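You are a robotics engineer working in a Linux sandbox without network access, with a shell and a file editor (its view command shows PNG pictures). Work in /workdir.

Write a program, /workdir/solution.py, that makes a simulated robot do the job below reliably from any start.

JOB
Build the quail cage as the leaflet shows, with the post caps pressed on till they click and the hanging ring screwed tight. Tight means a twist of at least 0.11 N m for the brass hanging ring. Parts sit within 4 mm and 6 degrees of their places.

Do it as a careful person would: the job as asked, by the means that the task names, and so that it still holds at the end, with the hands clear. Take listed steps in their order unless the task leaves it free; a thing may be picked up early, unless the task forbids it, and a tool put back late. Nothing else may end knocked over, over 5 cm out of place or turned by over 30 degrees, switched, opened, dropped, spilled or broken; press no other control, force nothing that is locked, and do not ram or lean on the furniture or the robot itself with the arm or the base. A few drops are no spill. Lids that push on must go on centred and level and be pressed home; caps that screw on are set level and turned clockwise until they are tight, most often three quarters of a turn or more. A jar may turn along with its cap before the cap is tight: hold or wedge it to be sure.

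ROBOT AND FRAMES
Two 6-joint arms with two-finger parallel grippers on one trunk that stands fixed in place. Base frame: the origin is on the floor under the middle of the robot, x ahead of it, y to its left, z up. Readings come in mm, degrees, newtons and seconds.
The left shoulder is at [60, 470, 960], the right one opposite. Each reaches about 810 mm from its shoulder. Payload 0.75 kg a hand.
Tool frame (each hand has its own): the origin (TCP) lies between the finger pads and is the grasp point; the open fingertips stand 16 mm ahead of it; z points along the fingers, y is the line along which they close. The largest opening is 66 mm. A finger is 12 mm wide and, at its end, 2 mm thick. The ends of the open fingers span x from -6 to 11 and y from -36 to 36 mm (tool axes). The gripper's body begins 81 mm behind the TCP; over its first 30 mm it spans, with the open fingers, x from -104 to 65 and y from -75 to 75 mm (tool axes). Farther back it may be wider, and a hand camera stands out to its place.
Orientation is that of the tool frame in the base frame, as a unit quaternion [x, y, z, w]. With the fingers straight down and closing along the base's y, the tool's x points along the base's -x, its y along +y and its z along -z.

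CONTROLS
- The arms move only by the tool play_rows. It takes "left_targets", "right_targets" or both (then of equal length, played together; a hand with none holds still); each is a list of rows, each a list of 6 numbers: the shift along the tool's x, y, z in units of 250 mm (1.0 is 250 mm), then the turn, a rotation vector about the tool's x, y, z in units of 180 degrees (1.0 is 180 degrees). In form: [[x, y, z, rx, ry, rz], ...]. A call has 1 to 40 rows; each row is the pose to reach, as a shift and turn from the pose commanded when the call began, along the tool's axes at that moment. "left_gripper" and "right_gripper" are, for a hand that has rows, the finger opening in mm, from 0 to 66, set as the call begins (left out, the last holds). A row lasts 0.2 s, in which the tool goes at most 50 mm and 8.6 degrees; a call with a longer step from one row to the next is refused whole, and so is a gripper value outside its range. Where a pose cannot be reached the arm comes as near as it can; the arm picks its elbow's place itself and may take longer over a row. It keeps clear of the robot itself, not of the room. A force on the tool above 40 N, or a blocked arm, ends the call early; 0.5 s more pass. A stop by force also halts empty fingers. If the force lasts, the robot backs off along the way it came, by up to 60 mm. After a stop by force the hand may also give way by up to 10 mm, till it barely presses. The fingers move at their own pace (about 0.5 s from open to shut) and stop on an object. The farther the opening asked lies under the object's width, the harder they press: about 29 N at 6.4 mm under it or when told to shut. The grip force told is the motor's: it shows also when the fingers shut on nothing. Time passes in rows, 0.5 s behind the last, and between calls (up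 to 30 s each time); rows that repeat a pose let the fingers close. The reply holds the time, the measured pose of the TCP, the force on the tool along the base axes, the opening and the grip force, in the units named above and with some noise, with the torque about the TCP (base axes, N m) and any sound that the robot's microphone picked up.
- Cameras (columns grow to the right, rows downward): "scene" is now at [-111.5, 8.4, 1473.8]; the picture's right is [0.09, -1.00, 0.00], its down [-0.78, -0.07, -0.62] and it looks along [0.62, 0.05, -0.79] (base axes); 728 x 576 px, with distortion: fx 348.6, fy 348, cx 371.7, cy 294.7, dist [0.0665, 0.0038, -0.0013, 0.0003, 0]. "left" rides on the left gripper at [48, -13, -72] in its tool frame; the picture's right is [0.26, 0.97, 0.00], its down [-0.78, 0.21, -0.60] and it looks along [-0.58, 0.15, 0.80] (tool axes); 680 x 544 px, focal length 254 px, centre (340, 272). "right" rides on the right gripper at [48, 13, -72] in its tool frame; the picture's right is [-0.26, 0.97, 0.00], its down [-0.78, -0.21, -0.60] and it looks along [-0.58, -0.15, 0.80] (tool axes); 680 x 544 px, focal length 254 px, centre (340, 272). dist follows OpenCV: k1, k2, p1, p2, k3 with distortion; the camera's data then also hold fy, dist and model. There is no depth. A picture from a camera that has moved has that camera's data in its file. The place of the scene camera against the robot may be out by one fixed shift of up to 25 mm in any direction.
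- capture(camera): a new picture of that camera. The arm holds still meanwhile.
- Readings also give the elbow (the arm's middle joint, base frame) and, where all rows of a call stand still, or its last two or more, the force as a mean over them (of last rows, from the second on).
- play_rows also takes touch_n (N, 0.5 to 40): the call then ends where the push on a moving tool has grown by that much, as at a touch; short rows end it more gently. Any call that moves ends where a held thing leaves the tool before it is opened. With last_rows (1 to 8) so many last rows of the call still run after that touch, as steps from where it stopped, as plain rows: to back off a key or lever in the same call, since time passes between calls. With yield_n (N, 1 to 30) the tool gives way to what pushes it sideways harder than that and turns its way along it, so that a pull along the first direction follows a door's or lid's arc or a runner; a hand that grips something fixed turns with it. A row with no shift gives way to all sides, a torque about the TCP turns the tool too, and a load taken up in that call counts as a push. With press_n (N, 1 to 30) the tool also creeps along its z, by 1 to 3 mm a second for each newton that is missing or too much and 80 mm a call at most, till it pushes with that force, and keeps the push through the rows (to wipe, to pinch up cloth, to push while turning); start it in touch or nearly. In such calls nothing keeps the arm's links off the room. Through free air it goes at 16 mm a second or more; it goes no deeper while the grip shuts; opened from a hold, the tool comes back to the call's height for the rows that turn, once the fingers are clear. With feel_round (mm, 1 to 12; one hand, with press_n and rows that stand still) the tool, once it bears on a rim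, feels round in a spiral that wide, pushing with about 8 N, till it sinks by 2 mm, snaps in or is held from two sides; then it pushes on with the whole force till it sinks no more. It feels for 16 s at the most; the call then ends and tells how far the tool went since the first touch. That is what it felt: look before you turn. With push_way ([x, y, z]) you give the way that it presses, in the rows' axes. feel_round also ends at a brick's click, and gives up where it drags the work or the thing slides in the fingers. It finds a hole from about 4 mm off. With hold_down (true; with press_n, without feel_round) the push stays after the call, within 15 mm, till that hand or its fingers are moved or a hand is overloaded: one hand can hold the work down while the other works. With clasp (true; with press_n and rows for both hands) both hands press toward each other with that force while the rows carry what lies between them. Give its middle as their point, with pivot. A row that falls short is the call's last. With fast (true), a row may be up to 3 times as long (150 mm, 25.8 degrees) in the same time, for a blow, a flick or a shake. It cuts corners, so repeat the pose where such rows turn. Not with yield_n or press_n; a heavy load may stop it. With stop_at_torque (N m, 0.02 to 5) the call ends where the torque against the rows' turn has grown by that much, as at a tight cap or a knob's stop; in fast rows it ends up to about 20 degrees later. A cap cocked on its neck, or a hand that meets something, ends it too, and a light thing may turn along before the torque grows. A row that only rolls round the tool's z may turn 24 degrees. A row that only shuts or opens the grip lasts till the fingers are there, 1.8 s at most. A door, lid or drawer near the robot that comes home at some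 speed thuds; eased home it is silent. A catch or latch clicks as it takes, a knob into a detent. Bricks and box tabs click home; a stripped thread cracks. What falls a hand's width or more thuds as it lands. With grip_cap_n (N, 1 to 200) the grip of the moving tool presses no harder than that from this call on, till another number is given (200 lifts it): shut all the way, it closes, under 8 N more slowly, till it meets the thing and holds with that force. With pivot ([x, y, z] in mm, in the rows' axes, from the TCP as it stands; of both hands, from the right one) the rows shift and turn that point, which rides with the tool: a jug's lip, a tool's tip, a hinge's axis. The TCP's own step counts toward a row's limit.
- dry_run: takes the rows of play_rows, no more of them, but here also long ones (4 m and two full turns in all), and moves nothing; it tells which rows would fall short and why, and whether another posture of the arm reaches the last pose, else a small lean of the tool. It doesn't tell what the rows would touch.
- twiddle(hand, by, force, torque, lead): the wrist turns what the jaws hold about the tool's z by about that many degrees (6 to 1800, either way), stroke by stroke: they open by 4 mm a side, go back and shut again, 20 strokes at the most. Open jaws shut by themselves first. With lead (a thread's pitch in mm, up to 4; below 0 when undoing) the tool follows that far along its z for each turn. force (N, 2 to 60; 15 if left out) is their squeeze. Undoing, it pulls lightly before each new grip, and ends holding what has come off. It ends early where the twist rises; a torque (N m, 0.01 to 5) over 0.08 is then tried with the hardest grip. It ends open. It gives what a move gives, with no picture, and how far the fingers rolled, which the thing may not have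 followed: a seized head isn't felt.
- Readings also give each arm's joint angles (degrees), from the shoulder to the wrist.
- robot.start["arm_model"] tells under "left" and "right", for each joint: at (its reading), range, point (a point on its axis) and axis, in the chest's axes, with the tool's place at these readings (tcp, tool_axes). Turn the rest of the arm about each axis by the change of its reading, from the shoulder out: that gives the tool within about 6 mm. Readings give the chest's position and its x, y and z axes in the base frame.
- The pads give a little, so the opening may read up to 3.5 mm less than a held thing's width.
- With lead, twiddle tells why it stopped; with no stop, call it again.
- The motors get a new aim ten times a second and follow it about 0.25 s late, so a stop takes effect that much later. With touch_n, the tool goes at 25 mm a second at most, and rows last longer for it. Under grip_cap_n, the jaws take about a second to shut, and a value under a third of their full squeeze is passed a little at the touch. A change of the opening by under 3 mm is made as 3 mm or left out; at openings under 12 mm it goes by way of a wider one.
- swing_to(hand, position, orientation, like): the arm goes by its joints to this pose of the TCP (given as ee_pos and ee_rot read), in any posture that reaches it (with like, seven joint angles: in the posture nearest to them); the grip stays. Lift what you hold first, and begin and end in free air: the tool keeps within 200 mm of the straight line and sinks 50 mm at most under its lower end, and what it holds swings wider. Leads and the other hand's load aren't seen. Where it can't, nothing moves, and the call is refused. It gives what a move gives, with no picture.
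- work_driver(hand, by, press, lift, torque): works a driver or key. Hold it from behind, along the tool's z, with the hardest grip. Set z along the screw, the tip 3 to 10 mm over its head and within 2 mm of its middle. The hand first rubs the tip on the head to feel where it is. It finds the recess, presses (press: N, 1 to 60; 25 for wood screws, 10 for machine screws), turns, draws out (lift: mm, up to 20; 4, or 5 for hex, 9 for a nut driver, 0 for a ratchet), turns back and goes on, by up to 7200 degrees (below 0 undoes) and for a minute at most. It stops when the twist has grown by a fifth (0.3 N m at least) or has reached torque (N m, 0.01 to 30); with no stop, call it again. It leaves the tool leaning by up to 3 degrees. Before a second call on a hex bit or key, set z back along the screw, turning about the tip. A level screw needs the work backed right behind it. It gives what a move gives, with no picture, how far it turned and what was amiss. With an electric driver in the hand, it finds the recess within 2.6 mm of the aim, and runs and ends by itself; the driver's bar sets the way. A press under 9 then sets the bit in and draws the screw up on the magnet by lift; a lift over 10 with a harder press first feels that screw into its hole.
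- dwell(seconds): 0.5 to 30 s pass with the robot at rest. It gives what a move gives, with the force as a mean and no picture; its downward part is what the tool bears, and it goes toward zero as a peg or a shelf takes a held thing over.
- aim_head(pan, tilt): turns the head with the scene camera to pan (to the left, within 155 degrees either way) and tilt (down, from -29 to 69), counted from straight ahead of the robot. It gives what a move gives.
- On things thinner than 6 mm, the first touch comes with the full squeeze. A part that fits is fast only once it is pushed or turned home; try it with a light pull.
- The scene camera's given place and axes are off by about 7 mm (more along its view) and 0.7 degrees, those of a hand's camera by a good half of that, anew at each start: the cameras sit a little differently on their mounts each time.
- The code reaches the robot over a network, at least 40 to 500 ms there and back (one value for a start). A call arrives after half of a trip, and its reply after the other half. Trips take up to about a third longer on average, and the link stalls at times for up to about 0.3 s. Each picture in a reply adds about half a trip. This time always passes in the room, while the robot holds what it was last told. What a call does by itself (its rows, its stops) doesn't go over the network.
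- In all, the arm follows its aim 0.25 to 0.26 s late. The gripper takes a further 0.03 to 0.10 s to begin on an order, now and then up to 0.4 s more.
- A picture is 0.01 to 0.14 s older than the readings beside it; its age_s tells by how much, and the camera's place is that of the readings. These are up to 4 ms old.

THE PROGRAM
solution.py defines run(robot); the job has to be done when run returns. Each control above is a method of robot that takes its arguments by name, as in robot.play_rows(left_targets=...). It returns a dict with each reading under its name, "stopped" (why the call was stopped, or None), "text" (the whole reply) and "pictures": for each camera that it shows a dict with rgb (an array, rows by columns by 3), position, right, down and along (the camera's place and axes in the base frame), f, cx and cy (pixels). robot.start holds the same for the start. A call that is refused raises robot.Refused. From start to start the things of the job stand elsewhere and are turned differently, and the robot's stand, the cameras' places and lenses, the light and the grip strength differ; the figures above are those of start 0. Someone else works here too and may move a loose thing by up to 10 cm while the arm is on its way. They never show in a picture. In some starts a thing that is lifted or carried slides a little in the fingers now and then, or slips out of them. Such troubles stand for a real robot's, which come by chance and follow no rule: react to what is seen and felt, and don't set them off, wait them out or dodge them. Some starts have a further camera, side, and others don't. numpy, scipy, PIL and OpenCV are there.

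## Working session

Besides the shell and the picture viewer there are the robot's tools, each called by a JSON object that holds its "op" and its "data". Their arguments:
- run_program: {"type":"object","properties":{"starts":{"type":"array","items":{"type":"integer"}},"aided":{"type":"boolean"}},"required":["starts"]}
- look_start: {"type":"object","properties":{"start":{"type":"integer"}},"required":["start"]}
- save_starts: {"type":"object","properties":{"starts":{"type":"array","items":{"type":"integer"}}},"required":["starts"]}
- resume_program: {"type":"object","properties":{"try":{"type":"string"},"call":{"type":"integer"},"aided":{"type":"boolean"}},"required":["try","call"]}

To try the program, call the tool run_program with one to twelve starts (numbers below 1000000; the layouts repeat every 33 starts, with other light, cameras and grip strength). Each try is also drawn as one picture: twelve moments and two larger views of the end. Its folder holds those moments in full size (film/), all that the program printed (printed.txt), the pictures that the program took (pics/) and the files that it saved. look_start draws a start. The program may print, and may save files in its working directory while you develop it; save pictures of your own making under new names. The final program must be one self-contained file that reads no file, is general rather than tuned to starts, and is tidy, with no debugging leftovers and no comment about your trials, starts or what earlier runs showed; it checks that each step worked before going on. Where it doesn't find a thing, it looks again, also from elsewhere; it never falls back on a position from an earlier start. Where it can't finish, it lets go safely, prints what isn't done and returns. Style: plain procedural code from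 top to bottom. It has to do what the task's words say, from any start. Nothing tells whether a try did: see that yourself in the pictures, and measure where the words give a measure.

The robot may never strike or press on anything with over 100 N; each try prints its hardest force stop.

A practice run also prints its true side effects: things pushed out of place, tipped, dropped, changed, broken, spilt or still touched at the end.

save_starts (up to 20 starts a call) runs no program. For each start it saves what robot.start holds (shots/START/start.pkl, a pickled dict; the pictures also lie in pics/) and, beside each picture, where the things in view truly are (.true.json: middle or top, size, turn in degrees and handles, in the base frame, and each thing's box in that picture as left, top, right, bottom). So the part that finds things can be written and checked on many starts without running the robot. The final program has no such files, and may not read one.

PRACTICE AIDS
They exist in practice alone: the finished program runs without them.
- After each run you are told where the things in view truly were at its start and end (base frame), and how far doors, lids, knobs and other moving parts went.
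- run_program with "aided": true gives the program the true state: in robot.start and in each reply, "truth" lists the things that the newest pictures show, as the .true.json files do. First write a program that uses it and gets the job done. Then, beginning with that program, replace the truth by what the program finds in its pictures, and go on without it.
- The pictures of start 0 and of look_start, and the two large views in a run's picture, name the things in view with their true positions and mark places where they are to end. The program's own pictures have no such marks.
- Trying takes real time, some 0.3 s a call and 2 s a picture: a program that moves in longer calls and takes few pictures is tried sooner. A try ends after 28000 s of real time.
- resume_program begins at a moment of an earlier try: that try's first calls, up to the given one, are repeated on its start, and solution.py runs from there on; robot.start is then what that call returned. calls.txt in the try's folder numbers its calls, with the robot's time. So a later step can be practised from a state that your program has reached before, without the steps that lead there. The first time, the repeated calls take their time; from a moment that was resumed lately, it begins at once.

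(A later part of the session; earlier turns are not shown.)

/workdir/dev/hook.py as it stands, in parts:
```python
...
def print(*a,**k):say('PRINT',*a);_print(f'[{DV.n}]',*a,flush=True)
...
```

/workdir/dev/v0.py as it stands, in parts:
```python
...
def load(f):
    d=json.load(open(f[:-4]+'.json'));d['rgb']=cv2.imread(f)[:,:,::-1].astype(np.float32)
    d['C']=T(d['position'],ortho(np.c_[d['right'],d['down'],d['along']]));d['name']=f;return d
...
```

{"op": "run_program", "data": {"starts": [0,2,4,7,9,12,15,18,21,25], "aided": true}}

```text
start 0: the program ran to its end; ended at 1006 s after 604 calls; force stops 0; side effects: qafas post is still touched; picture: runs/014_start0/film.png
truly, at the start (base frame, mm): cage floor middle [541.0, 92.0, 748.0], turned -9.0 degrees; yellow seed cup middle [363.0, 134.0, 749.0], turned 20.0 degrees; blue grit cup middle [298.0, 376.0, 749.0], turned -2.0 degrees; white sand dish middle [373.0, 209.0, 749.0], turned 86.0 degrees; grooved corner post middle [395.0, -90.0, 828.0], turned -90.0 degrees; grooved corner post middle [460.0, -90.0, 828.0], turned -90.0 degrees; grooved corner post middle [525.0, -90.0, 828.0], turned -90.0 degrees; grooved corner post middle [590.0, -90.0, 828.0], turned -90.0 degrees; red feeding gate middle [360.0, 350.0, 762.0], turned -90.0 degrees; teal cage door middle [420.0, 350.0, 785.0], turned -90.0 degrees; barred wall panel middle [480.0, 350.0, 808.0], turned -90.0 degrees; barred wall panel middle [540.0, 350.0, 808.0], turned -90.0 degrees; barred wall panel middle [600.0, 350.0, 808.0], turned -90.0 degrees; domed cage roof middle [563.0, -320.0, 775.0], turned -174.0 degrees; brass post cap middle [351.0, -208.0, 744.0], turned -170.0 degrees; brass post cap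 middle [282.0, -237.0, 744.0], turned -149.0 degrees
truly, at the end (base frame, mm): cage floor middle [346.0, 97.0, 748.0], turned 0.0 degrees; yellow seed cup middle [310.0, 57.0, 765.0], turned 18.0 degrees; blue grit cup middle [381.0, 57.0, 765.0], turned -32.0 degrees; white sand dish middle [347.0, 131.0, 765.0], turned 86.0 degrees; grooved corner post middle [431.0, 182.0, 839.0], turned -90.0 degrees; grooved corner post middle [261.0, 182.0, 839.0], turned 0.0 degrees; grooved corner post middle [431.0, 12.0, 839.0], turned 0.0 degrees; grooved corner post middle [266.0, 17.0, 866.0], turned 1.0 degrees; red feeding gate middle [360.0, 350.0, 762.0], turned -90.0 degrees; teal cage door middle [420.0, 350.0, 785.0], turned -90.0 degrees; barred wall panel middle [480.0, 350.0, 808.0], turned -90.0 degrees; barred wall panel middle [540.0, 350.0, 808.0], turned -90.0 degrees; barred wall panel middle [600.0, 350.0, 808.0], turned -90.0 degrees; domed cage roof middle [563.0, -320.0, 775.0], turned -174.0 degrees; brass post cap middle [351.0, -208.0, 744.0], turned -170.0 degrees; brass post cap middle [648.0, -105.0, 744.0], turned -107.0 degrees
[410] Trying again: the post 3 does not go into its place
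[484] Trying again: the post 3 does not go into its place
[550] Trying again: the post 3 does not go into its place
[604] END Trouble('the post 3 does not go into its place')

start 2: the program ran to its end; ended at 1513 s after 998 calls; force stops 0; side effects: qafas cap is still touched; picture: runs/014_start2/film.png
truly, at the start (base frame, mm): cage floor middle [562.0, 17.0, 748.0], turned 88.0 degrees; yellow seed cup middle [388.0, 94.0, 749.0], turned -115.0 degrees; blue grit cup middle [307.0, -64.0, 749.0], turned -83.0 degrees; white sand dish middle [377.0, 7.0, 749.0], turned 174.0 degrees; grooved corner post middle [395.0, -190.0, 828.0], turned -90.0 degrees; grooved corner post middle [460.0, -190.0, 828.0], turned -90.0 degrees; grooved corner post middle [525.0, -190.0, 828.0], turned -90.0 degrees; grooved corner post middle [590.0, -190.0, 828.0], turned -90.0 degrees; red feeding gate middle [360.0, 250.0, 762.0], turned -90.0 degrees; teal cage door middle [420.0, 250.0, 785.0], turned -90.0 degrees; barred wall panel middle [480.0, 250.0, 808.0], turned -90.0 degrees; barred wall panel middle [540.0, 250.0, 808.0], turned -90.0 degrees; barred wall panel middle [600.0, 250.0, 808.0], turned -90.0 degrees; domed cage roof middle [519.0, -356.0, 775.0], turned 171.0 degrees; brass post cap middle [496.0, -126.0, 744.0], turned -37.0 degrees; brass post cap middle [347.0, -126.0, 744.0], turned 32.0 degrees
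truly, at the end (base frame, mm): cage floor middle [337.0, 53.0, 748.0], turned 180.0 degrees; yellow seed cup middle [372.0, 93.0, 765.0], turned -100.0 degrees; blue grit cup middle [301.0, 93.0, 765.0], turned 141.0 degrees; white sand dish middle [338.0, 19.0, 765.0], turned -176.0 degrees; grooved corner post middle [422.0, 138.0, 839.0], turned -90.0 degrees; grooved corner post middle [252.0, 138.0, 839.0], turned 0.0 degrees; grooved corner post middle [422.0, -32.0, 839.0], turned -90.0 degrees; grooved corner post middle [252.0, -32.0, 838.0], turned -90.0 degrees; red feeding gate middle [337.0, 138.0, 786.0], turned -180.0 degrees; teal cage door middle [337.0, 138.0, 855.0], turned -180.0 degrees; barred wall panel middle [422.0, 53.0, 832.0], turned -90.0 degrees; barred wall panel middle [252.0, 53.0, 832.0], turned -90.0 degrees; domed cage roof middle [337.0, 53.0, 945.0], turned -90.0 degrees; brass post cap middle [512.0, -149.0, 744.0], turned -96.0 degrees; brass post cap middle [417.0, 132.0, 958.0], turned 152.0 degrees; brass post cap middle [300.0, -476.0, 744.0], turned 48.0 degrees
[177] Trying again: the floor does not come to the building place
[688] Trying again: the fingers missed the gate
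[796] Trying again: the left arm is held up
[867] Trying again: the cap 0 does not go into its place
[931] Trying again: the cap 0 does not go into its place
[998] END Trouble('the cap 0 does not go into its place')

start 4: the program ran to its end; ended at 1446 s after 854 calls; force stops 0; side effects: none; picture: runs/014_start4/film.png
truly, at the start (base frame, mm): cage floor middle [507.0, 117.0, 748.0], turned 9.0 degrees; yellow seed cup middle [425.0, -190.0, 749.0], turned 155.0 degrees; blue grit cup middle [318.0, 162.0, 749.0], turned -50.0 degrees; white sand dish middle [297.0, -76.0, 749.0], turned 43.0 degrees; grooved corner post middle [395.0, -90.0, 828.0], turned -90.0 degrees; grooved corner post middle [460.0, -90.0, 828.0], turned -90.0 degrees; grooved corner post middle [525.0, -90.0, 828.0], turned -90.0 degrees; grooved corner post middle [590.0, -90.0, 828.0], turned -90.0 degrees; red feeding gate middle [360.0, 350.0, 762.0], turned -90.0 degrees; teal cage door middle [420.0, 350.0, 785.0], turned -90.0 degrees; barred wall panel middle [480.0, 350.0, 808.0], turned -90.0 degrees; barred wall panel middle [540.0, 350.0, 808.0], turned -90.0 degrees; barred wall panel middle [600.0, 350.0, 808.0], turned -90.0 degrees; domed cage roof middle [635.0, -317.0, 775.0], turned 161.0 degrees; brass post cap middle [233.0, 44.0, 744.0], turned -5.0 degrees; brass post cap middle [298.0, 84.0, 744.0], turned 80.0 degrees
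truly, at the end (base frame, mm): cage floor middle [339.0, 91.0, 748.0], turned 0.0 degrees; yellow seed cup middle [302.0, 52.0, 765.0], turned 140.0 degrees; blue grit cup middle [375.0, 52.0, 765.0], turned -49.0 degrees; white sand dish middle [340.0, 125.0, 765.0], turned 103.0 degrees; grooved corner post middle [423.0, 182.0, 839.0], turned -90.0 degrees; grooved corner post middle [254.0, 181.0, 839.0], turned 0.0 degrees; grooved corner post middle [424.0, 11.0, 839.0], turned -90.0 degrees; grooved corner post middle [254.0, 10.0, 839.0], turned -90.0 degrees; red feeding gate middle [339.0, 8.0, 786.0], turned -180.0 degrees; teal cage door middle [318.0, 7.0, 840.0], turned -90.0 degrees; barred wall panel middle [254.0, 95.0, 835.0], turned -90.0 degrees; barred wall panel middle [423.0, 96.0, 836.0], turned -90.0 degrees; barred wall panel middle [338.0, 181.0, 833.0], turned -180.0 degrees; domed cage roof middle [339.0, 104.0, 953.0], turned -179.0 degrees; brass post cap middle [423.0, 188.0, 929.0], turned 105.0 degrees; brass post cap middle [471.0, 648.0, 744.0], turned -134.0 degrees
[753] Trying again: the cap 2 does not go into its place
[806] Trying again: the left arm was stopped: stopped in row 4 (left hand): the held thing left the tool; the commanded pose is now the measured one
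[838] Trying again: the left arm was stopped: stopped in row 4 (left hand): the held thing left the tool; the commanded pose is now the measured one
[854] END Trouble('the left arm was stopped: stopped in row 4 (left hand): the held thing left the tool; the commanded pose is now the measured one')

start 7: the program ran to its end; ended at 1218 s after 768 calls; force stops 1, the hardest at 40 N; side effects: none; picture: runs/014_start7/film.png
truly, at the start (base frame, mm): cage floor middle [613.0, 96.0, 748.0], turned 109.0 degrees; yellow seed cup middle [355.0, 68.0, 749.0], turned 24.0 degrees; blue grit cup middle [377.0, 490.0, 749.0], turned 118.0 degrees; white sand dish middle [348.0, -128.0, 749.0], turned -36.0 degrees; grooved corner post middle [445.0, -90.0, 828.0], turned -90.0 degrees; grooved corner post middle [510.0, -90.0, 828.0], turned -90.0 degrees; grooved corner post middle [575.0, -90.0, 828.0], turned -90.0 degrees; grooved corner post middle [640.0, -90.0, 828.0], turned -90.0 degrees; red feeding gate middle [410.0, 350.0, 762.0], turned -90.0 degrees; teal cage door middle [470.0, 350.0, 785.0], turned -90.0 degrees; barred wall panel middle [530.0, 350.0, 808.0], turned -90.0 degrees; barred wall panel middle [590.0, 350.0, 808.0], turned -90.0 degrees; barred wall panel middle [650.0, 350.0, 808.0], turned -90.0 degrees; domed cage roof middle [715.0, -297.0, 775.0], turned 107.0 degrees; brass post cap middle [408.0, 143.0, 744.0], turned -9.0 degrees; brass post cap middle [556.0, -219.0, 744.0], turned -58.0 degrees
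truly, at the end (base frame, mm): cage floor middle [391.0, 90.0, 748.0], turned 87.0 degrees; yellow seed cup middle [430.0, 51.0, 765.0], turned 36.0 degrees; white sand dish middle [356.0, 91.0, 765.0], turned 51.0 degrees; grooved corner post middle [480.0, 170.0, 839.0], turned -93.0 degrees; grooved corner post middle [310.0, 179.0, 838.0], turned -3.0 degrees; grooved corner post middle [471.0, 0.0, 839.0], turned -3.0 degrees; grooved corner post middle [301.0, 9.0, 838.0], turned -93.0 degrees; barred wall panel middle [386.0, 5.0, 832.0], turned 177.0 degrees; barred wall panel middle [396.0, 175.0, 832.0], turned 177.0 degrees; barred wall panel middle [306.0, 95.0, 832.0], turned -93.0 degrees; domed cage roof middle [390.0, 90.0, 945.0], turned 177.0 degrees; brass post cap middle [480.0, 170.0, 929.0], turned 135.0 degrees; brass post cap middle [556.0, -219.0, 744.0], turned -58.0 degrees; brass post cap middle [320.0, -268.0, 744.0], turned 25.0 degrees; brass post cap middle [453.0, -217.0, 744.0], turned 63.0 degrees; brass hanging ring middle [700.0, 435.0, 742.0], turned 146.0 degrees
[459] Trying again: the left arm finds no clear way
[718] Trying again: the left arm was stopped: stopped in row 3 (left hand): the held thing left the tool; the commanded pose is now the measured one
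[733] Trying again: the left arm was stopped: stopped in row 5 (left hand): the held thing left the tool; the commanded pose is now the measured one
[750] Trying again: the left arm was stopped: stopped in row 4 (left hand): the held thing left the tool; the commanded pose is now the measured one
[768] END Trouble('the left arm was stopped: stopped in row 6 (left hand): the held thing left the tool; the commanded pose is now the measured one')

start 9: the program ran to its end; ended at 1275 s after 838 calls; force stops 1, the hardest at 40 N; side effects: none; picture: runs/014_start9/film.png
truly, at the start (base frame, mm): cage floor middle [503.0, 93.0, 748.0], turned -82.0 degrees; yellow seed cup middle [295.0, 339.0, 749.0], turned 178.0 degrees; blue grit cup middle [344.0, 197.0, 749.0], turned 180.0 degrees; white sand dish middle [292.0, -29.0, 749.0], turned 3.0 degrees; grooved corner post middle [395.0, -90.0, 828.0], turned -90.0 degrees; grooved corner post middle [460.0, -90.0, 828.0], turned -90.0 degrees; grooved corner post middle [525.0, -90.0, 828.0], turned -90.0 degrees; grooved corner post middle [590.0, -90.0, 828.0], turned -90.0 degrees; red feeding gate middle [360.0, 350.0, 762.0], turned -90.0 degrees; teal cage door middle [420.0, 350.0, 785.0], turned -90.0 degrees; barred wall panel middle [480.0, 350.0, 808.0], turned -90.0 degrees; barred wall panel middle [540.0, 350.0, 808.0], turned -90.0 degrees; barred wall panel middle [600.0, 350.0, 808.0], turned -90.0 degrees; domed cage roof middle [680.0, -291.0, 775.0], turned -119.0 degrees; brass post cap middle [389.0, -194.0, 744.0], turned 135.0 degrees; brass post cap middle [291.0, -259.0, 744.0], turned -50.0 degrees
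truly, at the end (base frame, mm): cage floor middle [338.0, 86.0, 748.0], turned -89.0 degrees; yellow seed cup middle [297.0, 120.0, 765.0], turned 150.0 degrees; blue grit cup middle [299.0, 48.0, 765.0], turned 166.0 degrees; grooved corner post middle [252.0, 170.0, 838.0], turned 1.0 degrees; grooved corner post middle [425.0, 2.0, 839.0], turned -89.0 degrees; grooved corner post middle [255.0, -1.0, 838.0], turned -89.0 degrees; red feeding gate middle [254.0, 85.0, 786.0], turned -89.0 degrees; teal cage door middle [254.0, 84.0, 855.0], turned -89.0 degrees; barred wall panel middle [336.0, 171.0, 832.0], turned -179.0 degrees; domed cage roof middle [339.0, 85.0, 945.0], turned -89.0 degrees; brass post cap middle [389.0, -194.0, 744.0], turned 135.0 degrees; brass post cap middle [291.0, -259.0, 744.0], turned -50.0 degrees; brass post cap middle [355.0, -342.0, 744.0], turned 99.0 degrees; brass post cap middle [422.0, 172.0, 929.0], turned 60.0 degrees; brass hanging ring middle [470.0, 598.0, 742.0], turned 175.0 degrees; leaflet middle [795.0, 108.0, 866.0], turned -93.0 degrees
[128] Trying again: the left arm was stopped: stopped in row 7 (left hand): the held thing left the tool; the commanded pose is now the measured one
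[142] Trying again: the left arm was stopped: stopped in row 6 (left hand): the held thing left the tool; the commanded pose is now the measured one
[751] Trying again: the left arm was stopped: stopped in row 4 (left hand): the held thing left the tool; the commanded pose is now the measured one
[803] Trying again: the left arm was stopped: stopped in row 4 (left hand): the held thing left the tool; the commanded pose is now the measured one
[819] Trying again: the left arm was stopped: stopped in row 4 (left hand): the held thing left the tool; the commanded pose is now the measured one
[838] END Trouble('the left arm was stopped: stopped in row 4 (left hand): the held thing left the tool; the commanded pose is now the measured one')

start 12: the program ran to its end; ended at 275 s after 142 calls; force stops 0; side effects: none; picture: runs/014_start12/film.png
truly, at the start (base frame, mm): cage floor middle [538.0, 34.0, 748.0], turned 151.0 degrees; yellow seed cup middle [320.0, 139.0, 749.0], turned 180.0 degrees; blue grit cup middle [298.0, 54.0, 749.0], turned -133.0 degrees; white sand dish middle [282.0, -102.0, 749.0], turned -84.0 degrees; grooved corner post middle [395.0, -140.0, 828.0], turned -90.0 degrees; grooved corner post middle [460.0, -140.0, 828.0], turned -90.0 degrees; grooved corner post middle [525.0, -140.0, 828.0], turned -90.0 degrees; grooved corner post middle [590.0, -140.0, 828.0], turned -90.0 degrees; red feeding gate middle [360.0, 300.0, 762.0], turned -90.0 degrees; teal cage door middle [420.0, 300.0, 785.0], turned -90.0 degrees; barred wall panel middle [480.0, 300.0, 808.0], turned -90.0 degrees; barred wall panel middle [540.0, 300.0, 808.0], turned -90.0 degrees; barred wall panel middle [600.0, 300.0, 808.0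], turned -90.0 degrees; domed cage roof middle [576.0, -324.0, 775.0], turned 83.0 degrees; brass post cap middle [356.0, -58.0, 744.0], turned 121.0 degrees; brass post cap middle [428.0, -326.0, 744.0], turned 48.0 degrees
truly, at the end (base frame, mm): cage floor middle [338.0, 91.0, 748.0], turned -179.0 degrees; yellow seed cup middle [422.0, 458.0, 749.0], turned -120.0 degrees; blue grit cup middle [455.0, 305.0, 749.0], turned 151.0 degrees; white sand dish middle [337.0, 58.0, 765.0], turned -23.0 degrees; grooved corner post middle [395.0, -140.0, 828.0], turned -90.0 degrees; grooved corner post middle [460.0, -140.0, 828.0], turned -90.0 degrees; grooved corner post middle [525.0, -140.0, 828.0], turned -90.0 degrees; grooved corner post middle [590.0, -140.0, 828.0], turned -90.0 degrees; red feeding gate middle [360.0, 300.0, 762.0], turned -90.0 degrees; teal cage door middle [420.0, 301.0, 785.0], turned -90.0 degrees; barred wall panel middle [480.0, 300.0, 808.0], turned -90.0 degrees; barred wall panel middle [540.0, 300.0, 808.0], turned -90.0 degrees; barred wall panel middle [600.0, 300.0, 808.0], turned -90.0 degrees; domed cage roof middle [576.0, -324.0, 775.0], turned 83.0 degrees; brass post cap middle [573.0, 520.0, 744.0], turned -173.0 degrees; brass post cap middle [428.0, -326.0, 744.0], turned 48.0 degrees
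[32] Trying again: the left arm was stopped: stopped in row 18 (left hand): the held thing left the tool; the commanded pose is now the measured one
[142] Trying again: no grasp brings the blue to its place
[142] Trying again: no grasp brings the blue to its place
[142] Trying again: no grasp brings the blue to its place
[142] END Trouble('no grasp brings the blue to its place')

start 15: the program ran to its end; ended at 1120 s after 684 calls; force stops 0; side effects: none; picture: runs/014_start15/film.png
truly, at the start (base frame, mm): cage floor middle [547.0, 87.0, 748.0], turned 141.0 degrees; yellow seed cup middle [307.0, 393.0, 749.0], turned 26.0 degrees; blue grit cup middle [507.0, 514.0, 749.0], turned -157.0 degrees; white sand dish middle [340.0, 152.0, 749.0], turned 7.0 degrees; grooved corner post middle [395.0, -90.0, 828.0], turned -90.0 degrees; grooved corner post middle [460.0, -90.0, 828.0], turned -90.0 degrees; grooved corner post middle [525.0, -90.0, 828.0], turned -90.0 degrees; grooved corner post middle [590.0, -90.0, 828.0], turned -90.0 degrees; red feeding gate middle [360.0, 350.0, 762.0], turned -90.0 degrees; teal cage door middle [420.0, 350.0, 785.0], turned -90.0 degrees; barred wall panel middle [480.0, 350.0, 808.0], turned -90.0 degrees; barred wall panel middle [540.0, 350.0, 808.0], turned -90.0 degrees; barred wall panel middle [600.0, 350.0, 808.0], turned -90.0 degrees; domed cage roof middle [542.0, -323.0, 775.0], turned 92.0 degrees; brass post cap middle [358.0, -299.0, 744.0], turned -122.0 degrees; brass post cap middle [651.0, -169.0, 744.0], turned -168.0 degrees
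truly, at the end (base frame, mm): cage floor middle [340.0, 86.0, 748.0], turned -179.0 degrees; yellow seed cup middle [375.0, 128.0, 765.0], turned -3.0 degrees; blue grit cup middle [303.0, 125.0, 765.0], turned 144.0 degrees; white sand dish middle [341.0, 53.0, 765.0], turned 8.0 degrees; grooved corner post middle [424.0, 173.0, 839.0], turned -89.0 degrees; grooved corner post middle [254.0, 170.0, 839.0], turned 1.0 degrees; grooved corner post middle [427.0, 3.0, 839.0], turned 1.0 degrees; grooved corner post middle [257.0, 0.0, 838.0], turned -89.0 degrees; red feeding gate middle [338.0, 172.0, 786.0], turned -179.0 degrees; teal cage door middle [339.0, 172.0, 855.0], turned -179.0 degrees; barred wall panel middle [426.0, 88.0, 832.0], turned -89.0 degrees; barred wall panel middle [342.0, 2.0, 832.0], turned -179.0 degrees; barred wall panel middle [256.0, 85.0, 832.0], turned -89.0 degrees; domed cage roof middle [340.0, 86.0, 945.0], turned -179.0 degrees; brass post cap middle [358.0, -299.0, 744.0], turned -122.0 degrees; brass post cap middle [651.0, -169.0, 744.0], turned -168.0 degrees
[593] Trying again: the left arm was stopped: stopped in row 4 (left hand): the held thing left the tool; the commanded pose is now the measured one
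[611] Trying again: the left arm was stopped: stopped in row 4 (left hand): the held thing left the tool; the commanded pose is now the measured one
[669] Trying again: not found: cap 1
[684] END Trouble('the left arm was stopped: stopped in row 4 (left hand): the held thing left the tool; the commanded pose is now the measured one')

start 18: the program ran to its end; ended at 928 s after 493 calls; force stops 0; side effects: none; picture: runs/014_start18/film.png
truly, at the start (base frame, mm): cage floor middle [554.0, 0.0, 748.0], turned 29.0 degrees; yellow seed cup middle [307.0, 200.0, 749.0], turned -148.0 degrees; blue grit cup middle [292.0, 129.0, 749.0], turned -10.0 degrees; white sand dish middle [334.0, -38.0, 749.0], turned -96.0 degrees; grooved corner post middle [395.0, -190.0, 828.0], turned -90.0 degrees; grooved corner post middle [460.0, -190.0, 828.0], turned -90.0 degrees; grooved corner post middle [525.0, -190.0, 828.0], turned -90.0 degrees; grooved corner post middle [590.0, -190.0, 828.0], turned -90.0 degrees; red feeding gate middle [360.0, 250.0, 762.0], turned -90.0 degrees; teal cage door middle [420.0, 250.0, 785.0], turned -90.0 degrees; barred wall panel middle [480.0, 250.0, 808.0], turned -90.0 degrees; barred wall panel middle [540.0, 250.0, 808.0], turned -90.0 degrees; barred wall panel middle [600.0, 250.0, 808.0], turned -90.0 degrees; domed cage roof middle [597.0, -380.0, 775.0], turned -164.0 degrees; brass post cap middle [290.0, -240.0, 744.0], turned 98.0 degrees; brass post cap middle [437.0, -402.0, 744.0], turned -113.0 degrees
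truly, at the end (base frame, mm): cage floor middle [338.0, 50.0, 748.0], turned -90.0 degrees; yellow seed cup middle [297.0, 86.0, 765.0], turned -163.0 degrees; blue grit cup middle [298.0, 14.0, 765.0], turned -14.0 degrees; white sand dish middle [372.0, 50.0, 765.0], turned -172.0 degrees; grooved corner post middle [513.0, 133.0, 758.0], turned -94.0 degrees; grooved corner post middle [253.0, 136.0, 839.0], turned 0.0 degrees; grooved corner post middle [422.0, -35.0, 839.0], turned -90.0 degrees; grooved corner post middle [253.0, -34.0, 839.0], turned -90.0 degrees; red feeding gate middle [360.0, 250.0, 762.0], turned -90.0 degrees; teal cage door middle [420.0, 250.0, 785.0], turned -90.0 degrees; barred wall panel middle [480.0, 250.0, 808.0], turned -90.0 degrees; barred wall panel middle [540.0, 250.0, 809.0], turned -90.0 degrees; barred wall panel middle [410.0, 47.0, 778.0], turned 6.0 degrees; domed cage roof middle [597.0, -380.0, 775.0], turned -164.0 degrees; brass post cap middle [290.0, -240.0, 744.0], turned 98.0 degrees; brass post cap middle [437.0, -402.0, 744.0], turned -113.0 degrees
[38] Trying again: the blue is not where it was
[190] Trying again: the floor does not come to the building place
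[487] Trying again: not found: wall 2
[493] Trying again: no grasp brings the wall 2 to its place
[493] Trying again: no grasp brings the wall 2 to its place
[493] END Trouble('no grasp brings the wall 2 to its place')

start 21: the program ran to its end; ended at 1162 s after 713 calls; force stops 0; side effects: none; picture: runs/014_start21/film.png
truly, at the start (base frame, mm): cage floor middle [482.0, 157.0, 748.0], turned -85.0 degrees; yellow seed cup middle [314.0, 383.0, 749.0], turned 3.0 degrees; blue grit cup middle [285.0, 300.0, 749.0], turned -136.0 degrees; white sand dish middle [354.0, -225.0, 749.0], turned 38.0 degrees; grooved corner post middle [395.0, -40.0, 828.0], turned -90.0 degrees; grooved corner post middle [460.0, -40.0, 828.0], turned -90.0 degrees; grooved corner post middle [525.0, -40.0, 828.0], turned -90.0 degrees; grooved corner post middle [590.0, -40.0, 828.0], turned -90.0 degrees; red feeding gate middle [360.0, 400.0, 762.0], turned -90.0 degrees; teal cage door middle [420.0, 400.0, 785.0], turned -90.0 degrees; barred wall panel middle [480.0, 400.0, 808.0], turned -90.0 degrees; barred wall panel middle [540.0, 400.0, 808.0], turned -90.0 degrees; barred wall panel middle [600.0, 400.0, 808.0], turned -90.0 degrees; domed cage roof middle [584.0, -225.0, 775.0], turned -137.0 degrees; brass post cap middle [326.0, 10.0, 744.0], turned 23.0 degrees; brass post cap middle [496.0, 9.0, 744.0], turned 7.0 degrees
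truly, at the end (base frame, mm): cage floor middle [339.0, 112.0, 748.0], turned -88.0 degrees; yellow seed cup middle [297.0, 148.0, 765.0], turned -25.0 degrees; blue grit cup middle [299.0, 75.0, 765.0], turned -148.0 degrees; grooved corner post middle [421.0, 199.0, 839.0], turned -88.0 degrees; grooved corner post middle [252.0, 195.0, 839.0], turned 2.0 degrees; grooved corner post middle [427.0, 29.0, 839.0], turned -88.0 degrees; grooved corner post middle [256.0, 24.0, 839.0], turned -88.0 degrees; red feeding gate middle [254.0, 109.0, 786.0], turned -88.0 degrees; teal cage door middle [254.0, 109.0, 855.0], turned -89.0 degrees; barred wall panel middle [342.0, 26.0, 832.0], turned -179.0 degrees; barred wall panel middle [424.0, 113.0, 832.0], turned -88.0 degrees; barred wall panel middle [336.0, 197.0, 832.0], turned -178.0 degrees; domed cage roof middle [339.0, 111.0, 945.0], turned -88.0 degrees; brass post cap middle [421.0, 199.0, 929.0], turned 61.0 degrees; brass post cap middle [572.0, 627.0, 744.0], turned 143.0 degrees; brass post cap middle [337.0, -92.0, 744.0], turned 51.0 degrees
[649] Trying again: the left arm was stopped: stopped in row 4 (left hand): the held thing left the tool; the commanded pose is now the measured one
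[680] Trying again: the left arm was stopped: stopped in row 4 (left hand): the held thing left the tool; the commanded pose is now the measured one
[696] Trying again: the left arm was stopped: stopped in row 4 (left hand): the held thing left the tool; the commanded pose is now the measured one
[713] END Trouble('the left arm was stopped: stopped in row 4 (left hand): the held thing left the tool; the commanded pose is now the measured one')

start 25: the program ran to its end; ended at 1227 s after 800 calls; force stops 0; side effects: none; picture: runs/014_start25/film.png
truly, at the start (base frame, mm): cage floor middle [475.0, 29.0, 748.0], turned -95.0 degrees; yellow seed cup middle [292.0, -52.0, 749.0], turned 70.0 degrees; blue grit cup middle [295.0, 274.0, 749.0], turned -136.0 degrees; white sand dish middle [291.0, 125.0, 749.0], turned -179.0 degrees; grooved corner post middle [395.0, -140.0, 828.0], turned -90.0 degrees; grooved corner post middle [460.0, -140.0, 828.0], turned -90.0 degrees; grooved corner post middle [525.0, -140.0, 828.0], turned -90.0 degrees; grooved corner post middle [590.0, -140.0, 828.0], turned -90.0 degrees; red feeding gate middle [360.0, 300.0, 762.0], turned -90.0 degrees; teal cage door middle [420.0, 300.0, 785.0], turned -90.0 degrees; barred wall panel middle [480.0, 300.0, 808.0], turned -90.0 degrees; barred wall panel middle [540.0, 300.0, 808.0], turned -90.0 degrees; barred wall panel middle [600.0, 300.0, 808.0], turned -90.0 degrees; domed cage roof middle [547.0, -346.0, 775.0], turned 82.0 degrees; brass post cap middle [332.0, -288.0, 744.0], turned 151.0 degrees; brass post cap middle [373.0, -340.0, 744.0], turned 142.0 degrees
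truly, at the end (base frame, mm): cage floor middle [342.0, 92.0, 748.0], turned -90.0 degrees; yellow seed cup middle [301.0, 127.0, 765.0], turned -5.0 degrees; blue grit cup middle [302.0, 57.0, 765.0], turned -152.0 degrees; white sand dish middle [376.0, 93.0, 765.0], turned -165.0 degrees; grooved corner post middle [427.0, 178.0, 839.0], turned -90.0 degrees; grooved corner post middle [257.0, 177.0, 839.0], turned 0.0 degrees; grooved corner post middle [428.0, 7.0, 839.0], turned -90.0 degrees; grooved corner post middle [258.0, 6.0, 839.0], turned -90.0 degrees; red feeding gate middle [258.0, 92.0, 786.0], turned -90.0 degrees; teal cage door middle [257.0, 92.0, 855.0], turned 90.0 degrees; barred wall panel middle [342.0, 177.0, 832.0], turned -179.0 degrees; barred wall panel middle [344.0, 7.0, 832.0], turned -179.0 degrees; barred wall panel middle [428.0, 93.0, 832.0], turned -90.0 degrees; domed cage roof middle [343.0, 92.0, 945.0], turned -180.0 degrees; brass post cap middle [635.0, -165.0, 744.0], turned -54.0 degrees; brass post cap middle [332.0, -288.0, 744.0], turned 151.0 degrees
[604] Trying again: the left arm was stopped: stopped in row 4 (left hand): the held thing left the tool; the commanded pose is now the measured one
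[725] Trying again: the cap 2 does not go into its place
[773] Trying again: not found: cap 2
[800] END Trouble('not found: cap 2')
```

```bash
cd /workdir; cat dev/lg.py; for s in 2 4 7 9 15 21 25; do echo "== $s"; grep -E "SOUND|pressed|presser" runs/014_start$s/log.txt | cut -c1-170 | head -14; done
```

```text
import sys,re,glob,numpy as np
run,a,b=sys.argv[1],int(sys.argv[2]),int(sys.argv[3]);mv='m' in sys.argv[4:];out=[]
for l in open(glob.glob(f'/workdir/runs/{run}')[0]+'/log.txt'):
    m=re.match(r'\[(\d+) \d+s\] *(.*)',l)
    if not m or not a<=int(m[1])<=b:continue
    t=re.sub(r' +',' ',m[2]).replace('[ ','[').replace(' ]',']')
    if re.match(r'[lr] \[',t) and not mv or t.startswith(('anchor','plan')) and 'p' not in sys.argv[4:] and not mv:continue
    if t.startswith('fingers') and not mv and not t.startswith('fingers 0'):continue
    if t.startswith('est-true'):
        E=[(n,np.array(list(map(float,v.split()))),tt) for n,v,tt in re.findall(r'(\w+(?: \d)?)\[(.*?)\](t\S+)',t[9:])];f=[e for e in E if e[0]=='floor']
        out[-1]+=' |'+(f' F{f[0][1][:2]}' if f else '')+''.join(f' {n}{(v-(f[0][1] if f else 0)).round(1)}{tt}' for k,(n,v,tt) in enumerate(E) if n!='floor' and(k==len(E)-1 or abs(v-(f[0][1] if f else 0)).max()>2.5));out[-1]=re.sub(r' +',' ',out[-1]);continue
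    if t.startswith('look'):t=re.sub(r'racks=\d+ ','',t[5:]).replace('post','p').replace('floor','f').replace('wall','w')
    if t.startswith('CK'):t=t.split(' wall ')[0] if 'place wall' not in t else t
    out.append(m[1]+' '+t[:230])
print('\n'.join(out))
== 2
== 4
[776 1318s] presser left 0
[782 1331s]   pressed 6 [-0.2  0.6 -0.4  0.1  0.2 -0.3] [-4.6, 4.0, 4.4] 10.8 clicks 0
[783 1333s]   pressed 12 [ 0.9  1.3  4.7 -0.4 -0.4 -0.3] [-6.2, 5.2, 11.9] 11.8 clicks 0
[784 1335s]   pressed 18 [ 0.8  1.8  4.7 -0.3 -0.3 -0.2] [-9.1, 7.9, 11.6] 11.8 clicks 0
[785 1337s]   pressed 24 [-0.2  3.2  4.7  0.1  0.1 -0.2] [-3.2, 3.2, 17.0] 11.8 clicks 0
[786 1339s]   pressed 30 [ 0.1  3.4  4.3  0.1  0.1 -0.2] [1.2, 0.2, 21.7] 11.5 clicks 0
[787 1340s]   pressed 36 [ 0.6  4.   4.1  0.2  0.1 -0.2] [1.2, 0.8, 24.6] 11.5 clicks 0
[788 1342s]   pressed 42 [ 1.2  4.9  3.7  0.3  0.1 -0. ] [1.8, 1.9, 29.6] 11.5 clicks 0
[791 1344s] presser left 0
[799 1356s]   pressed 6 [-0.4 -1.2 -0.7  0.   0.1  0.1] [4.8, -4.9, 9.4] 13.2 clicks 0
[800 1358s]   pressed 12 [-0.1  0.2 -2.1  0.1  0.   0.2] [8.8, -6.8, 16.9] 13.7 clicks 0
[801 1360s]   pressed 18 [ 0.3  0.8 -2.  -0.1 -0.1  0.2] [9.7, -4.9, 20.8] 13.7 clicks 0
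[802 1362s]   pressed 24 [ 0.3  1.3 -2.1 -0.1 -0.2  0. ] [9.3, -5.2, 23.2] 13.7 clicks 0
[803 1364s]   pressed 30 [ 0.4  2.5 -2.4  0.2 -0.2  0.1] [6.9, -3.9, 27.6] 13.9 clicks 0
== 7
[704 1119s] presser left 0
[711 1130s]   pressed 6 [ 0.8 -0.5 -0.3 -0.  -0.3 -0.3] [-0.7, -0.3, 9.9] 13.8 clicks 0
[712 1132s]   pressed 12 [ 0.6 -0.2 -0.6  0.  -0.3 -0.1] [6.7, -4.6, 18.3] 14.0 clicks 0
[713 1134s]   pressed 18 [ 0.1  0.3 -1.9  0.1 -0.1 -0.4] [2.6, -1.5, 18.4] 14.3 clicks 0
[714 1135s]   pressed 24 [-0.   0.6 -2.4  0.1 -0.3 -0.5] [3.3, -1.0, 22.1] 14.6 clicks 0
[715 1137s]   pressed 30 [-0.5  1.  -2.3  0.2 -0.2 -0.5] [-7.2, 5.6, 21.2] 14.6 clicks 0
[716 1139s]   pressed 36 [-0.3  1.1 -2.4  0.1 -0.2 -0.4] [-1.2, 0.6, 28.1] 14.6 clicks 0
[717 1140s]   pressed 42 [-0.2  1.  -1.9 -0.1 -0.4 -0.4] [-0.5, 0.2, 3.5] 14.0 clicks 0
[721 1147s] presser left 0
[727 1154s]   pressed 6 [ 0.5 -0.1 -0.9 -0.3 -0.2  0.1] [8.4, -6.9, 16.2] 13.8 clicks 0
[728 1156s]   pressed 12 [ 0.5 -0.  -0.9 -0.3 -0.2  0.1] [-4.3, 3.2, 12.0] 13.8 clicks 0
[729 1158s]   pressed 18 [ 0.2  0.5 -1.3 -0.3  0.   0.1] [-2.9, 2.0, 15.6] 14.3 clicks 0
[730 1159s]   pressed 24 [ 0.2  0.6 -1.5 -0.2 -0.1  0. ] [4.9, -4.9, 24.8] 14.3 clicks 0
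[731 1161s]   pressed 30 [-0.4  1.3 -1.4 -0.2  0.   0. ] [-9.7, 7.1, 18.5] 14.6 clicks 0
== 9
[723 1108s] presser left 0
[733 1127s]   pressed 6 [ 2.  -0.1  4.6 -0.3 -0.9 -0.2] [-3.6, 2.0, 2.6] 11.5 clicks 0
[737 1130s] presser left 0
[744 1139s]   pressed 6 [-0.4 -0.5 -1.2 -0.1 -0.3 -0. ] [-3.2, 2.3, 4.6] 12.8 clicks 0
[745 1140s]   pressed 12 [-0.8 -0.5 -1.6 -0.1 -0.2 -0. ] [3.2, -1.6, 13.0] 13.2 clicks 0
[746 1143s]   pressed 18 [-0.5 -0.3 -2.4 -0.1 -0.2  0. ] [-1.5, 1.4, 13.4] 13.9 clicks 0
[747 1144s]   pressed 24 [-0.6 -0.2 -2.5 -0.1 -0.3  0. ] [-4.6, 2.9, 16.7] 13.9 clicks 0
[748 1146s]   pressed 30 [-0.4 -0.5 -2.5 -0.2 -0.3  0. ] [0.3, -0.1, 22.8] 13.9 clicks 0
[749 1148s]   pressed 36 [-0.4 -0.1 -2.7 -0.1 -0.4  0.1] [6.4, -4.6, 28.2] 14.1 clicks 0
[750 1150s]   pressed 42 [-0.7 -0.1 -2.8 -0.1 -0.3  0.1] [1.9, -2.3, 31.0] 14.7 clicks 0
[754 1156s] presser left 0
[760 1164s]   pressed 6 [ 0.7 -0.9  5.7 -0.5 -0.8 -0.2] [0.6, -0.3, 13.0] 12.4 clicks 0
[761 1166s]   pressed 12 [-0.1  0.   5.8 -0.2 -0.6 -0.2] [-6.0, 4.5, 7.1] 12.2 clicks 0
[762 1168s]   pressed 18 [ 0.1  0.   5.8 -0.2 -0.5 -0.2] [2.6, -2.0, 15.7] 12.2 clicks 0
== 15
[578 929s] presser left 0
[587 949s]   pressed 6 [ 0.6  0.5  0.  -0.1 -0.1 -0. ] [4.1, -3.5, 4.3] 10.9 clicks 0
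[588 951s]   pressed 12 [ 0.2  0.9 -2.3  0.1  0.1 -0. ] [3.8, -3.3, 11.9] 12.6 clicks 0
[589 952s]   pressed 18 [ 0.5  0.8 -3.2  0.   0.   0. ] [3.4, -3.1, 17.5] 13.5 clicks 0
[590 954s]   pressed 24 [ 0.6  0.8 -3.6 -0.  -0.  -0.1] [5.0, -4.2, 21.6] 13.9 clicks 0
[591 956s]   pressed 30 [ 0.4  1.  -3.7 -0.  -0.1 -0.1] [11.2, -7.7, 28.5] 13.9 clicks 0
[592 958s]   pressed 36 [ 0.2  1.2 -3.6 -0.1 -0.1 -0.1] [11.2, -8.7, 33.1] 13.9 clicks 0
[596 964s] presser left 0
[604 974s]   pressed 6 [-0.3  0.9 -2.1  0.   0.2  0.1] [2.5, -2.9, 9.0] 12.6 clicks 0
[605 976s]   pressed 12 [ 0.   0.6 -2.5 -0.   0.1  0.1] [2.4, -2.1, 12.6] 13.0 clicks 0
[606 978s]   pressed 18 [ 0.2  0.6 -3.  -0.1  0.1  0.1] [-1.5, -0.1, 13.9] 13.5 clicks 0
[607 980s]   pressed 24 [ 0.   0.7 -3.5 -0.1  0.2  0.1] [-1.7, 1.1, 17.7] 13.8 clicks 0
[608 982s]   pressed 30 [ 0.3  0.7 -3.7 -0.2  0.   0.1] [5.0, -4.6, 26.3] 13.8 clicks 0
[609 984s]   pressed 36 [ 0.2  0.8 -3.8 -0.2  0.   0.1] [0.3, -0.5, 25.0] 13.8 clicks 0
== 21
[618 1012s] presser left 0
[627 1028s]   pressed 6 [ 0.9  0.7  4.8 -0.3 -0.6  0.3] [0.1, 0.2, 13.0] 11.6 clicks 0
[628 1029s]   pressed 12 [ 0.5  1.2  4.8 -0.2 -0.4  0.4] [0.3, -0.6, 12.9] 11.9 clicks 0
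[629 1031s]   pressed 18 [-0.1  2.1  4.8  0.  -0.2  0.4] [-4.7, 4.3, 12.6] 11.9 clicks 0
[630 1033s]   pressed 24 [-0.   2.1  4.8  0.  -0.2  0.4] [0.3, 0.4, 19.0] 11.9 clicks 0
[631 1034s]   pressed 30 [-0.2  2.3  4.8  0.1 -0.1  0.4] [0.9, -0.6, 22.7] 11.9 clicks 0
[632 1036s]   pressed 36 [ 0.1  2.3  4.7  0.  -0.2  0.3] [-1.6, 1.3, 25.7] 11.9 clicks 0
[633 1038s]   pressed 42 [ 0.2  2.3  4.5 -0.  -0.3  0.3] [3.4, -1.7, 32.7] 11.9 clicks 0
[636 1040s] presser left 0
[642 1049s]   pressed 6 [-1.1  0.5 -0.5  0.2 -0.   0. ] [-7.6, 5.7, 5.4] 13.2 clicks 0
[643 1051s]   pressed 12 [-0.5 -0.1 -0.5  0.  -0.2  0. ] [1.6, -0.7, 13.0] 13.2 clicks 0
[644 1052s]   pressed 18 [-0.4 -0.2 -0.8 -0.  -0.2  0. ] [0.6, -0.2, 14.8] 13.5 clicks 0
[645 1054s]   pressed 24 [-0.3 -0.3 -1.1 -0.  -0.2  0. ] [3.4, -1.9, 22.2] 13.5 clicks 0
[646 1056s]   pressed 30 [ 0.1 -0.4 -1.2 -0.1 -0.3  0. ] [5.5, -3.9, 25.8] 13.5 clicks 0
== 25
[589 884s] presser left 0
[597 899s]   pressed 6 [ 0.1  0.3 -1.5  0.1 -0.   0.1] [-3.9, 2.6, 6.0] 13.0 clicks 0
[598 901s]   pressed 12 [ 0.4  0.1 -1.9  0.  -0.2  0.1] [6.6, -5.2, 16.0] 13.2 clicks 0
[599 902s]   pressed 18 [ 0.   0.5 -2.8  0.1 -0.1  0.1] [2.0, -1.2, 17.6] 13.5 clicks 0
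[600 904s]   pressed 24 [ 0.   0.5 -3.2  0.1 -0.1  0.1] [6.6, -5.3, 22.8] 14.0 clicks 0
[601 906s]   pressed 30 [ 0.1  0.5 -3.3 -0.  -0.1  0.1] [7.5, -7.1, 26.0] 14.5 clicks 0
[602 907s]   pressed 36 [ 0.1  0.8 -3.6 -0.1 -0.1  0.1] [4.9, -4.8, 28.8] 15.0 clicks 0
[603 909s]   pressed 42 [-0.1  0.8 -4.1 -0.1 -0.1  0.1] [6.4, -5.7, 32.3] 15.5 clicks 0
[607 915s] presser left 0
[613 922s]   pressed 6 [ 0.9  1.3  4.6 -0.5 -0.6  0.1] [0.2, 0.9, 12.5] 11.5 clicks 0
[614 924s]   pressed 12 [ 0.9  1.6  4.5 -0.2 -0.5  0. ] [-3.5, 2.7, 8.7] 11.5 clicks 0
[615 925s]   pressed 18 [ 0.6  1.8  4.4 -0.1 -0.3  0. ] [3.1, -1.4, 16.4] 11.5 clicks 0
[616 927s]   pressed 24 [ 0.5  1.7  4.4 -0.  -0.2  0. ] [-6.0, 4.6, 14.4] 11.2 clicks 0
[617 928s]   pressed 30 [ 0.5  1.2  4.3 -0.2 -0.2 -0.1] [-2.6, 2.4, 20.2] 11.5 clicks 0
```

```bash
cd /workdir; grep -h SOUND runs/014_start*/log.txt | cut -c1-200 | head; python3 - <<'E'
import json,glob
for f in sorted(glob.glob('shots/0/pics/*.true.json'))[:1]:
    d=json.load(open(f)); print(d.keys())
    for t in d['things']: print({k:v for k,v in t.items() if k!='box'})
E
ls runs/014_start7 | grep -v -E "^(o_|st_|ck_)"; ls runs/014_start7/film; tail -3 runs/014_start7/calls.txt
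```

```text
[32 67s] SOUND ['heard: thud']
dict_keys(['time_s', 'things'])
{'name': 'cage floor', 'centre': [541.0, 92.0, 748.0], 'size': [210.0, 210.0, 30.0], 'yaw': -9.0, 'tilt': 0, 'foot_top_z': [733.0, 763.0]}
{'name': 'yellow seed cup', 'centre': [363.0, 134.0, 749.0], 'size': [42.0, 42.0, 32.0], 'yaw': 20.0, 'tilt': 0, 'foot_top_z': [733.0, 765.0]}
{'name': 'blue grit cup', 'centre': [298.0, 376.0, 749.0], 'size': [42.0, 42.0, 32.0], 'yaw': -2.0, 'tilt': 0, 'foot_top_z': [733.0, 765.0]}
{'name': 'white sand dish', 'centre': [373.0, 209.0, 749.0], 'size': [56.0, 56.0, 32.0], 'yaw': 86.0, 'tilt': 0, 'foot_top_z': [733.0, 765.0]}
{'name': 'grooved corner post', 'centre': [395.0, -90.0, 828.0], 'size': [22.0, 22.0, 177.0], 'yaw': -90.0, 'tilt': 0, 'foot_top_z': [739.0, 916.0]}
{'name': 'grooved corner post', 'centre': [460.0, -90.0, 828.0], 'size': [22.0, 22.0, 177.0], 'yaw': -90.0, 'tilt': 0, 'foot_top_z': [739.0, 916.0]}
{'name': 'grooved corner post', 'centre': [525.0, -90.0, 828.0], 'size': [22.0, 22.0, 177.0], 'yaw': -90.0, 'tilt': 0, 'foot_top_z': [739.0, 916.0]}
{'name': 'grooved corner post', 'centre': [590.0, -90.0, 828.0], 'size': [22.0, 22.0, 177.0], 'yaw': -90.0, 'tilt': 0, 'foot_top_z': [739.0, 916.0]}
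{'name': 'red feeding gate', 'centre': [360.0, 350.0, 762.0], 'size': [156.0, 6.0, 46.0], 'yaw': -90.0, 'tilt': 0, 'foot_top_z': [739.0, 785.0]}
{'name': 'teal cage door', 'centre': [420.0, 350.0, 785.0], 'size': [156.0, 6.0, 92.0], 'yaw': -90.0, 'tilt': 0, 'foot_top_z': [739.0, 831.0]}
{'name': 'barred wall panel', 'centre': [480.0, 350.0, 808.0], 'size': [156.0, 6.0, 139.0], 'yaw': -90.0, 'tilt': 0, 'foot_top_z': [739.0, 878.0]}
{'name': 'barred wall panel', 'centre': [540.0, 350.0, 808.0], 'size': [156.0, 6.0, 139.0], 'yaw': -90.0, 'tilt': 0, 'foot_top_z': [739.0, 878.0]}
{'name': 'barred wall panel', 'centre': [600.0, 350.0, 808.0], 'size': [156.0, 6.0, 139.0], 'yaw': -90.0, 'tilt': 0, 'foot_top_z': [739.0, 878.0]}
{'name': 'domed cage roof', 'centre': [563.0, -320.0, 775.0], 'size': [200.0, 200.0, 84.0], 'yaw': -174.0, 'tilt': 0, 'foot_top_z': [733.0, 817.0]}
{'name': 'brass post cap', 'centre': [351.0, -208.0, 744.0], 'size': [22.0, 22.0, 31.0], 'yaw': -170.0, 'tilt': 86, 'foot_top_z': [732.0, 756.0]}
{'name': 'brass post cap', 'centre': [282.0, -237.0, 744.0], 'size': [22.0, 22.0, 31.0], 'yaw': -149.0, 'tilt': 86, 'foot_top_z': [732.0, 756.0]}
calls.txt
film
film.png
log.pkl
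log.txt
pics
printed.txt
solution.py
00_0s.png
01_33s.png
02_90s.png
03_136s.png
04_195s.png
05_278s.png
06_437s.png
07_600s.png
08_745s.png
09_876s.png
10_1076s.png
11_1218s.png
766 1214.3 s play_rows
767 1216.1 s play_rows
768 1218.2 s play_rows
```

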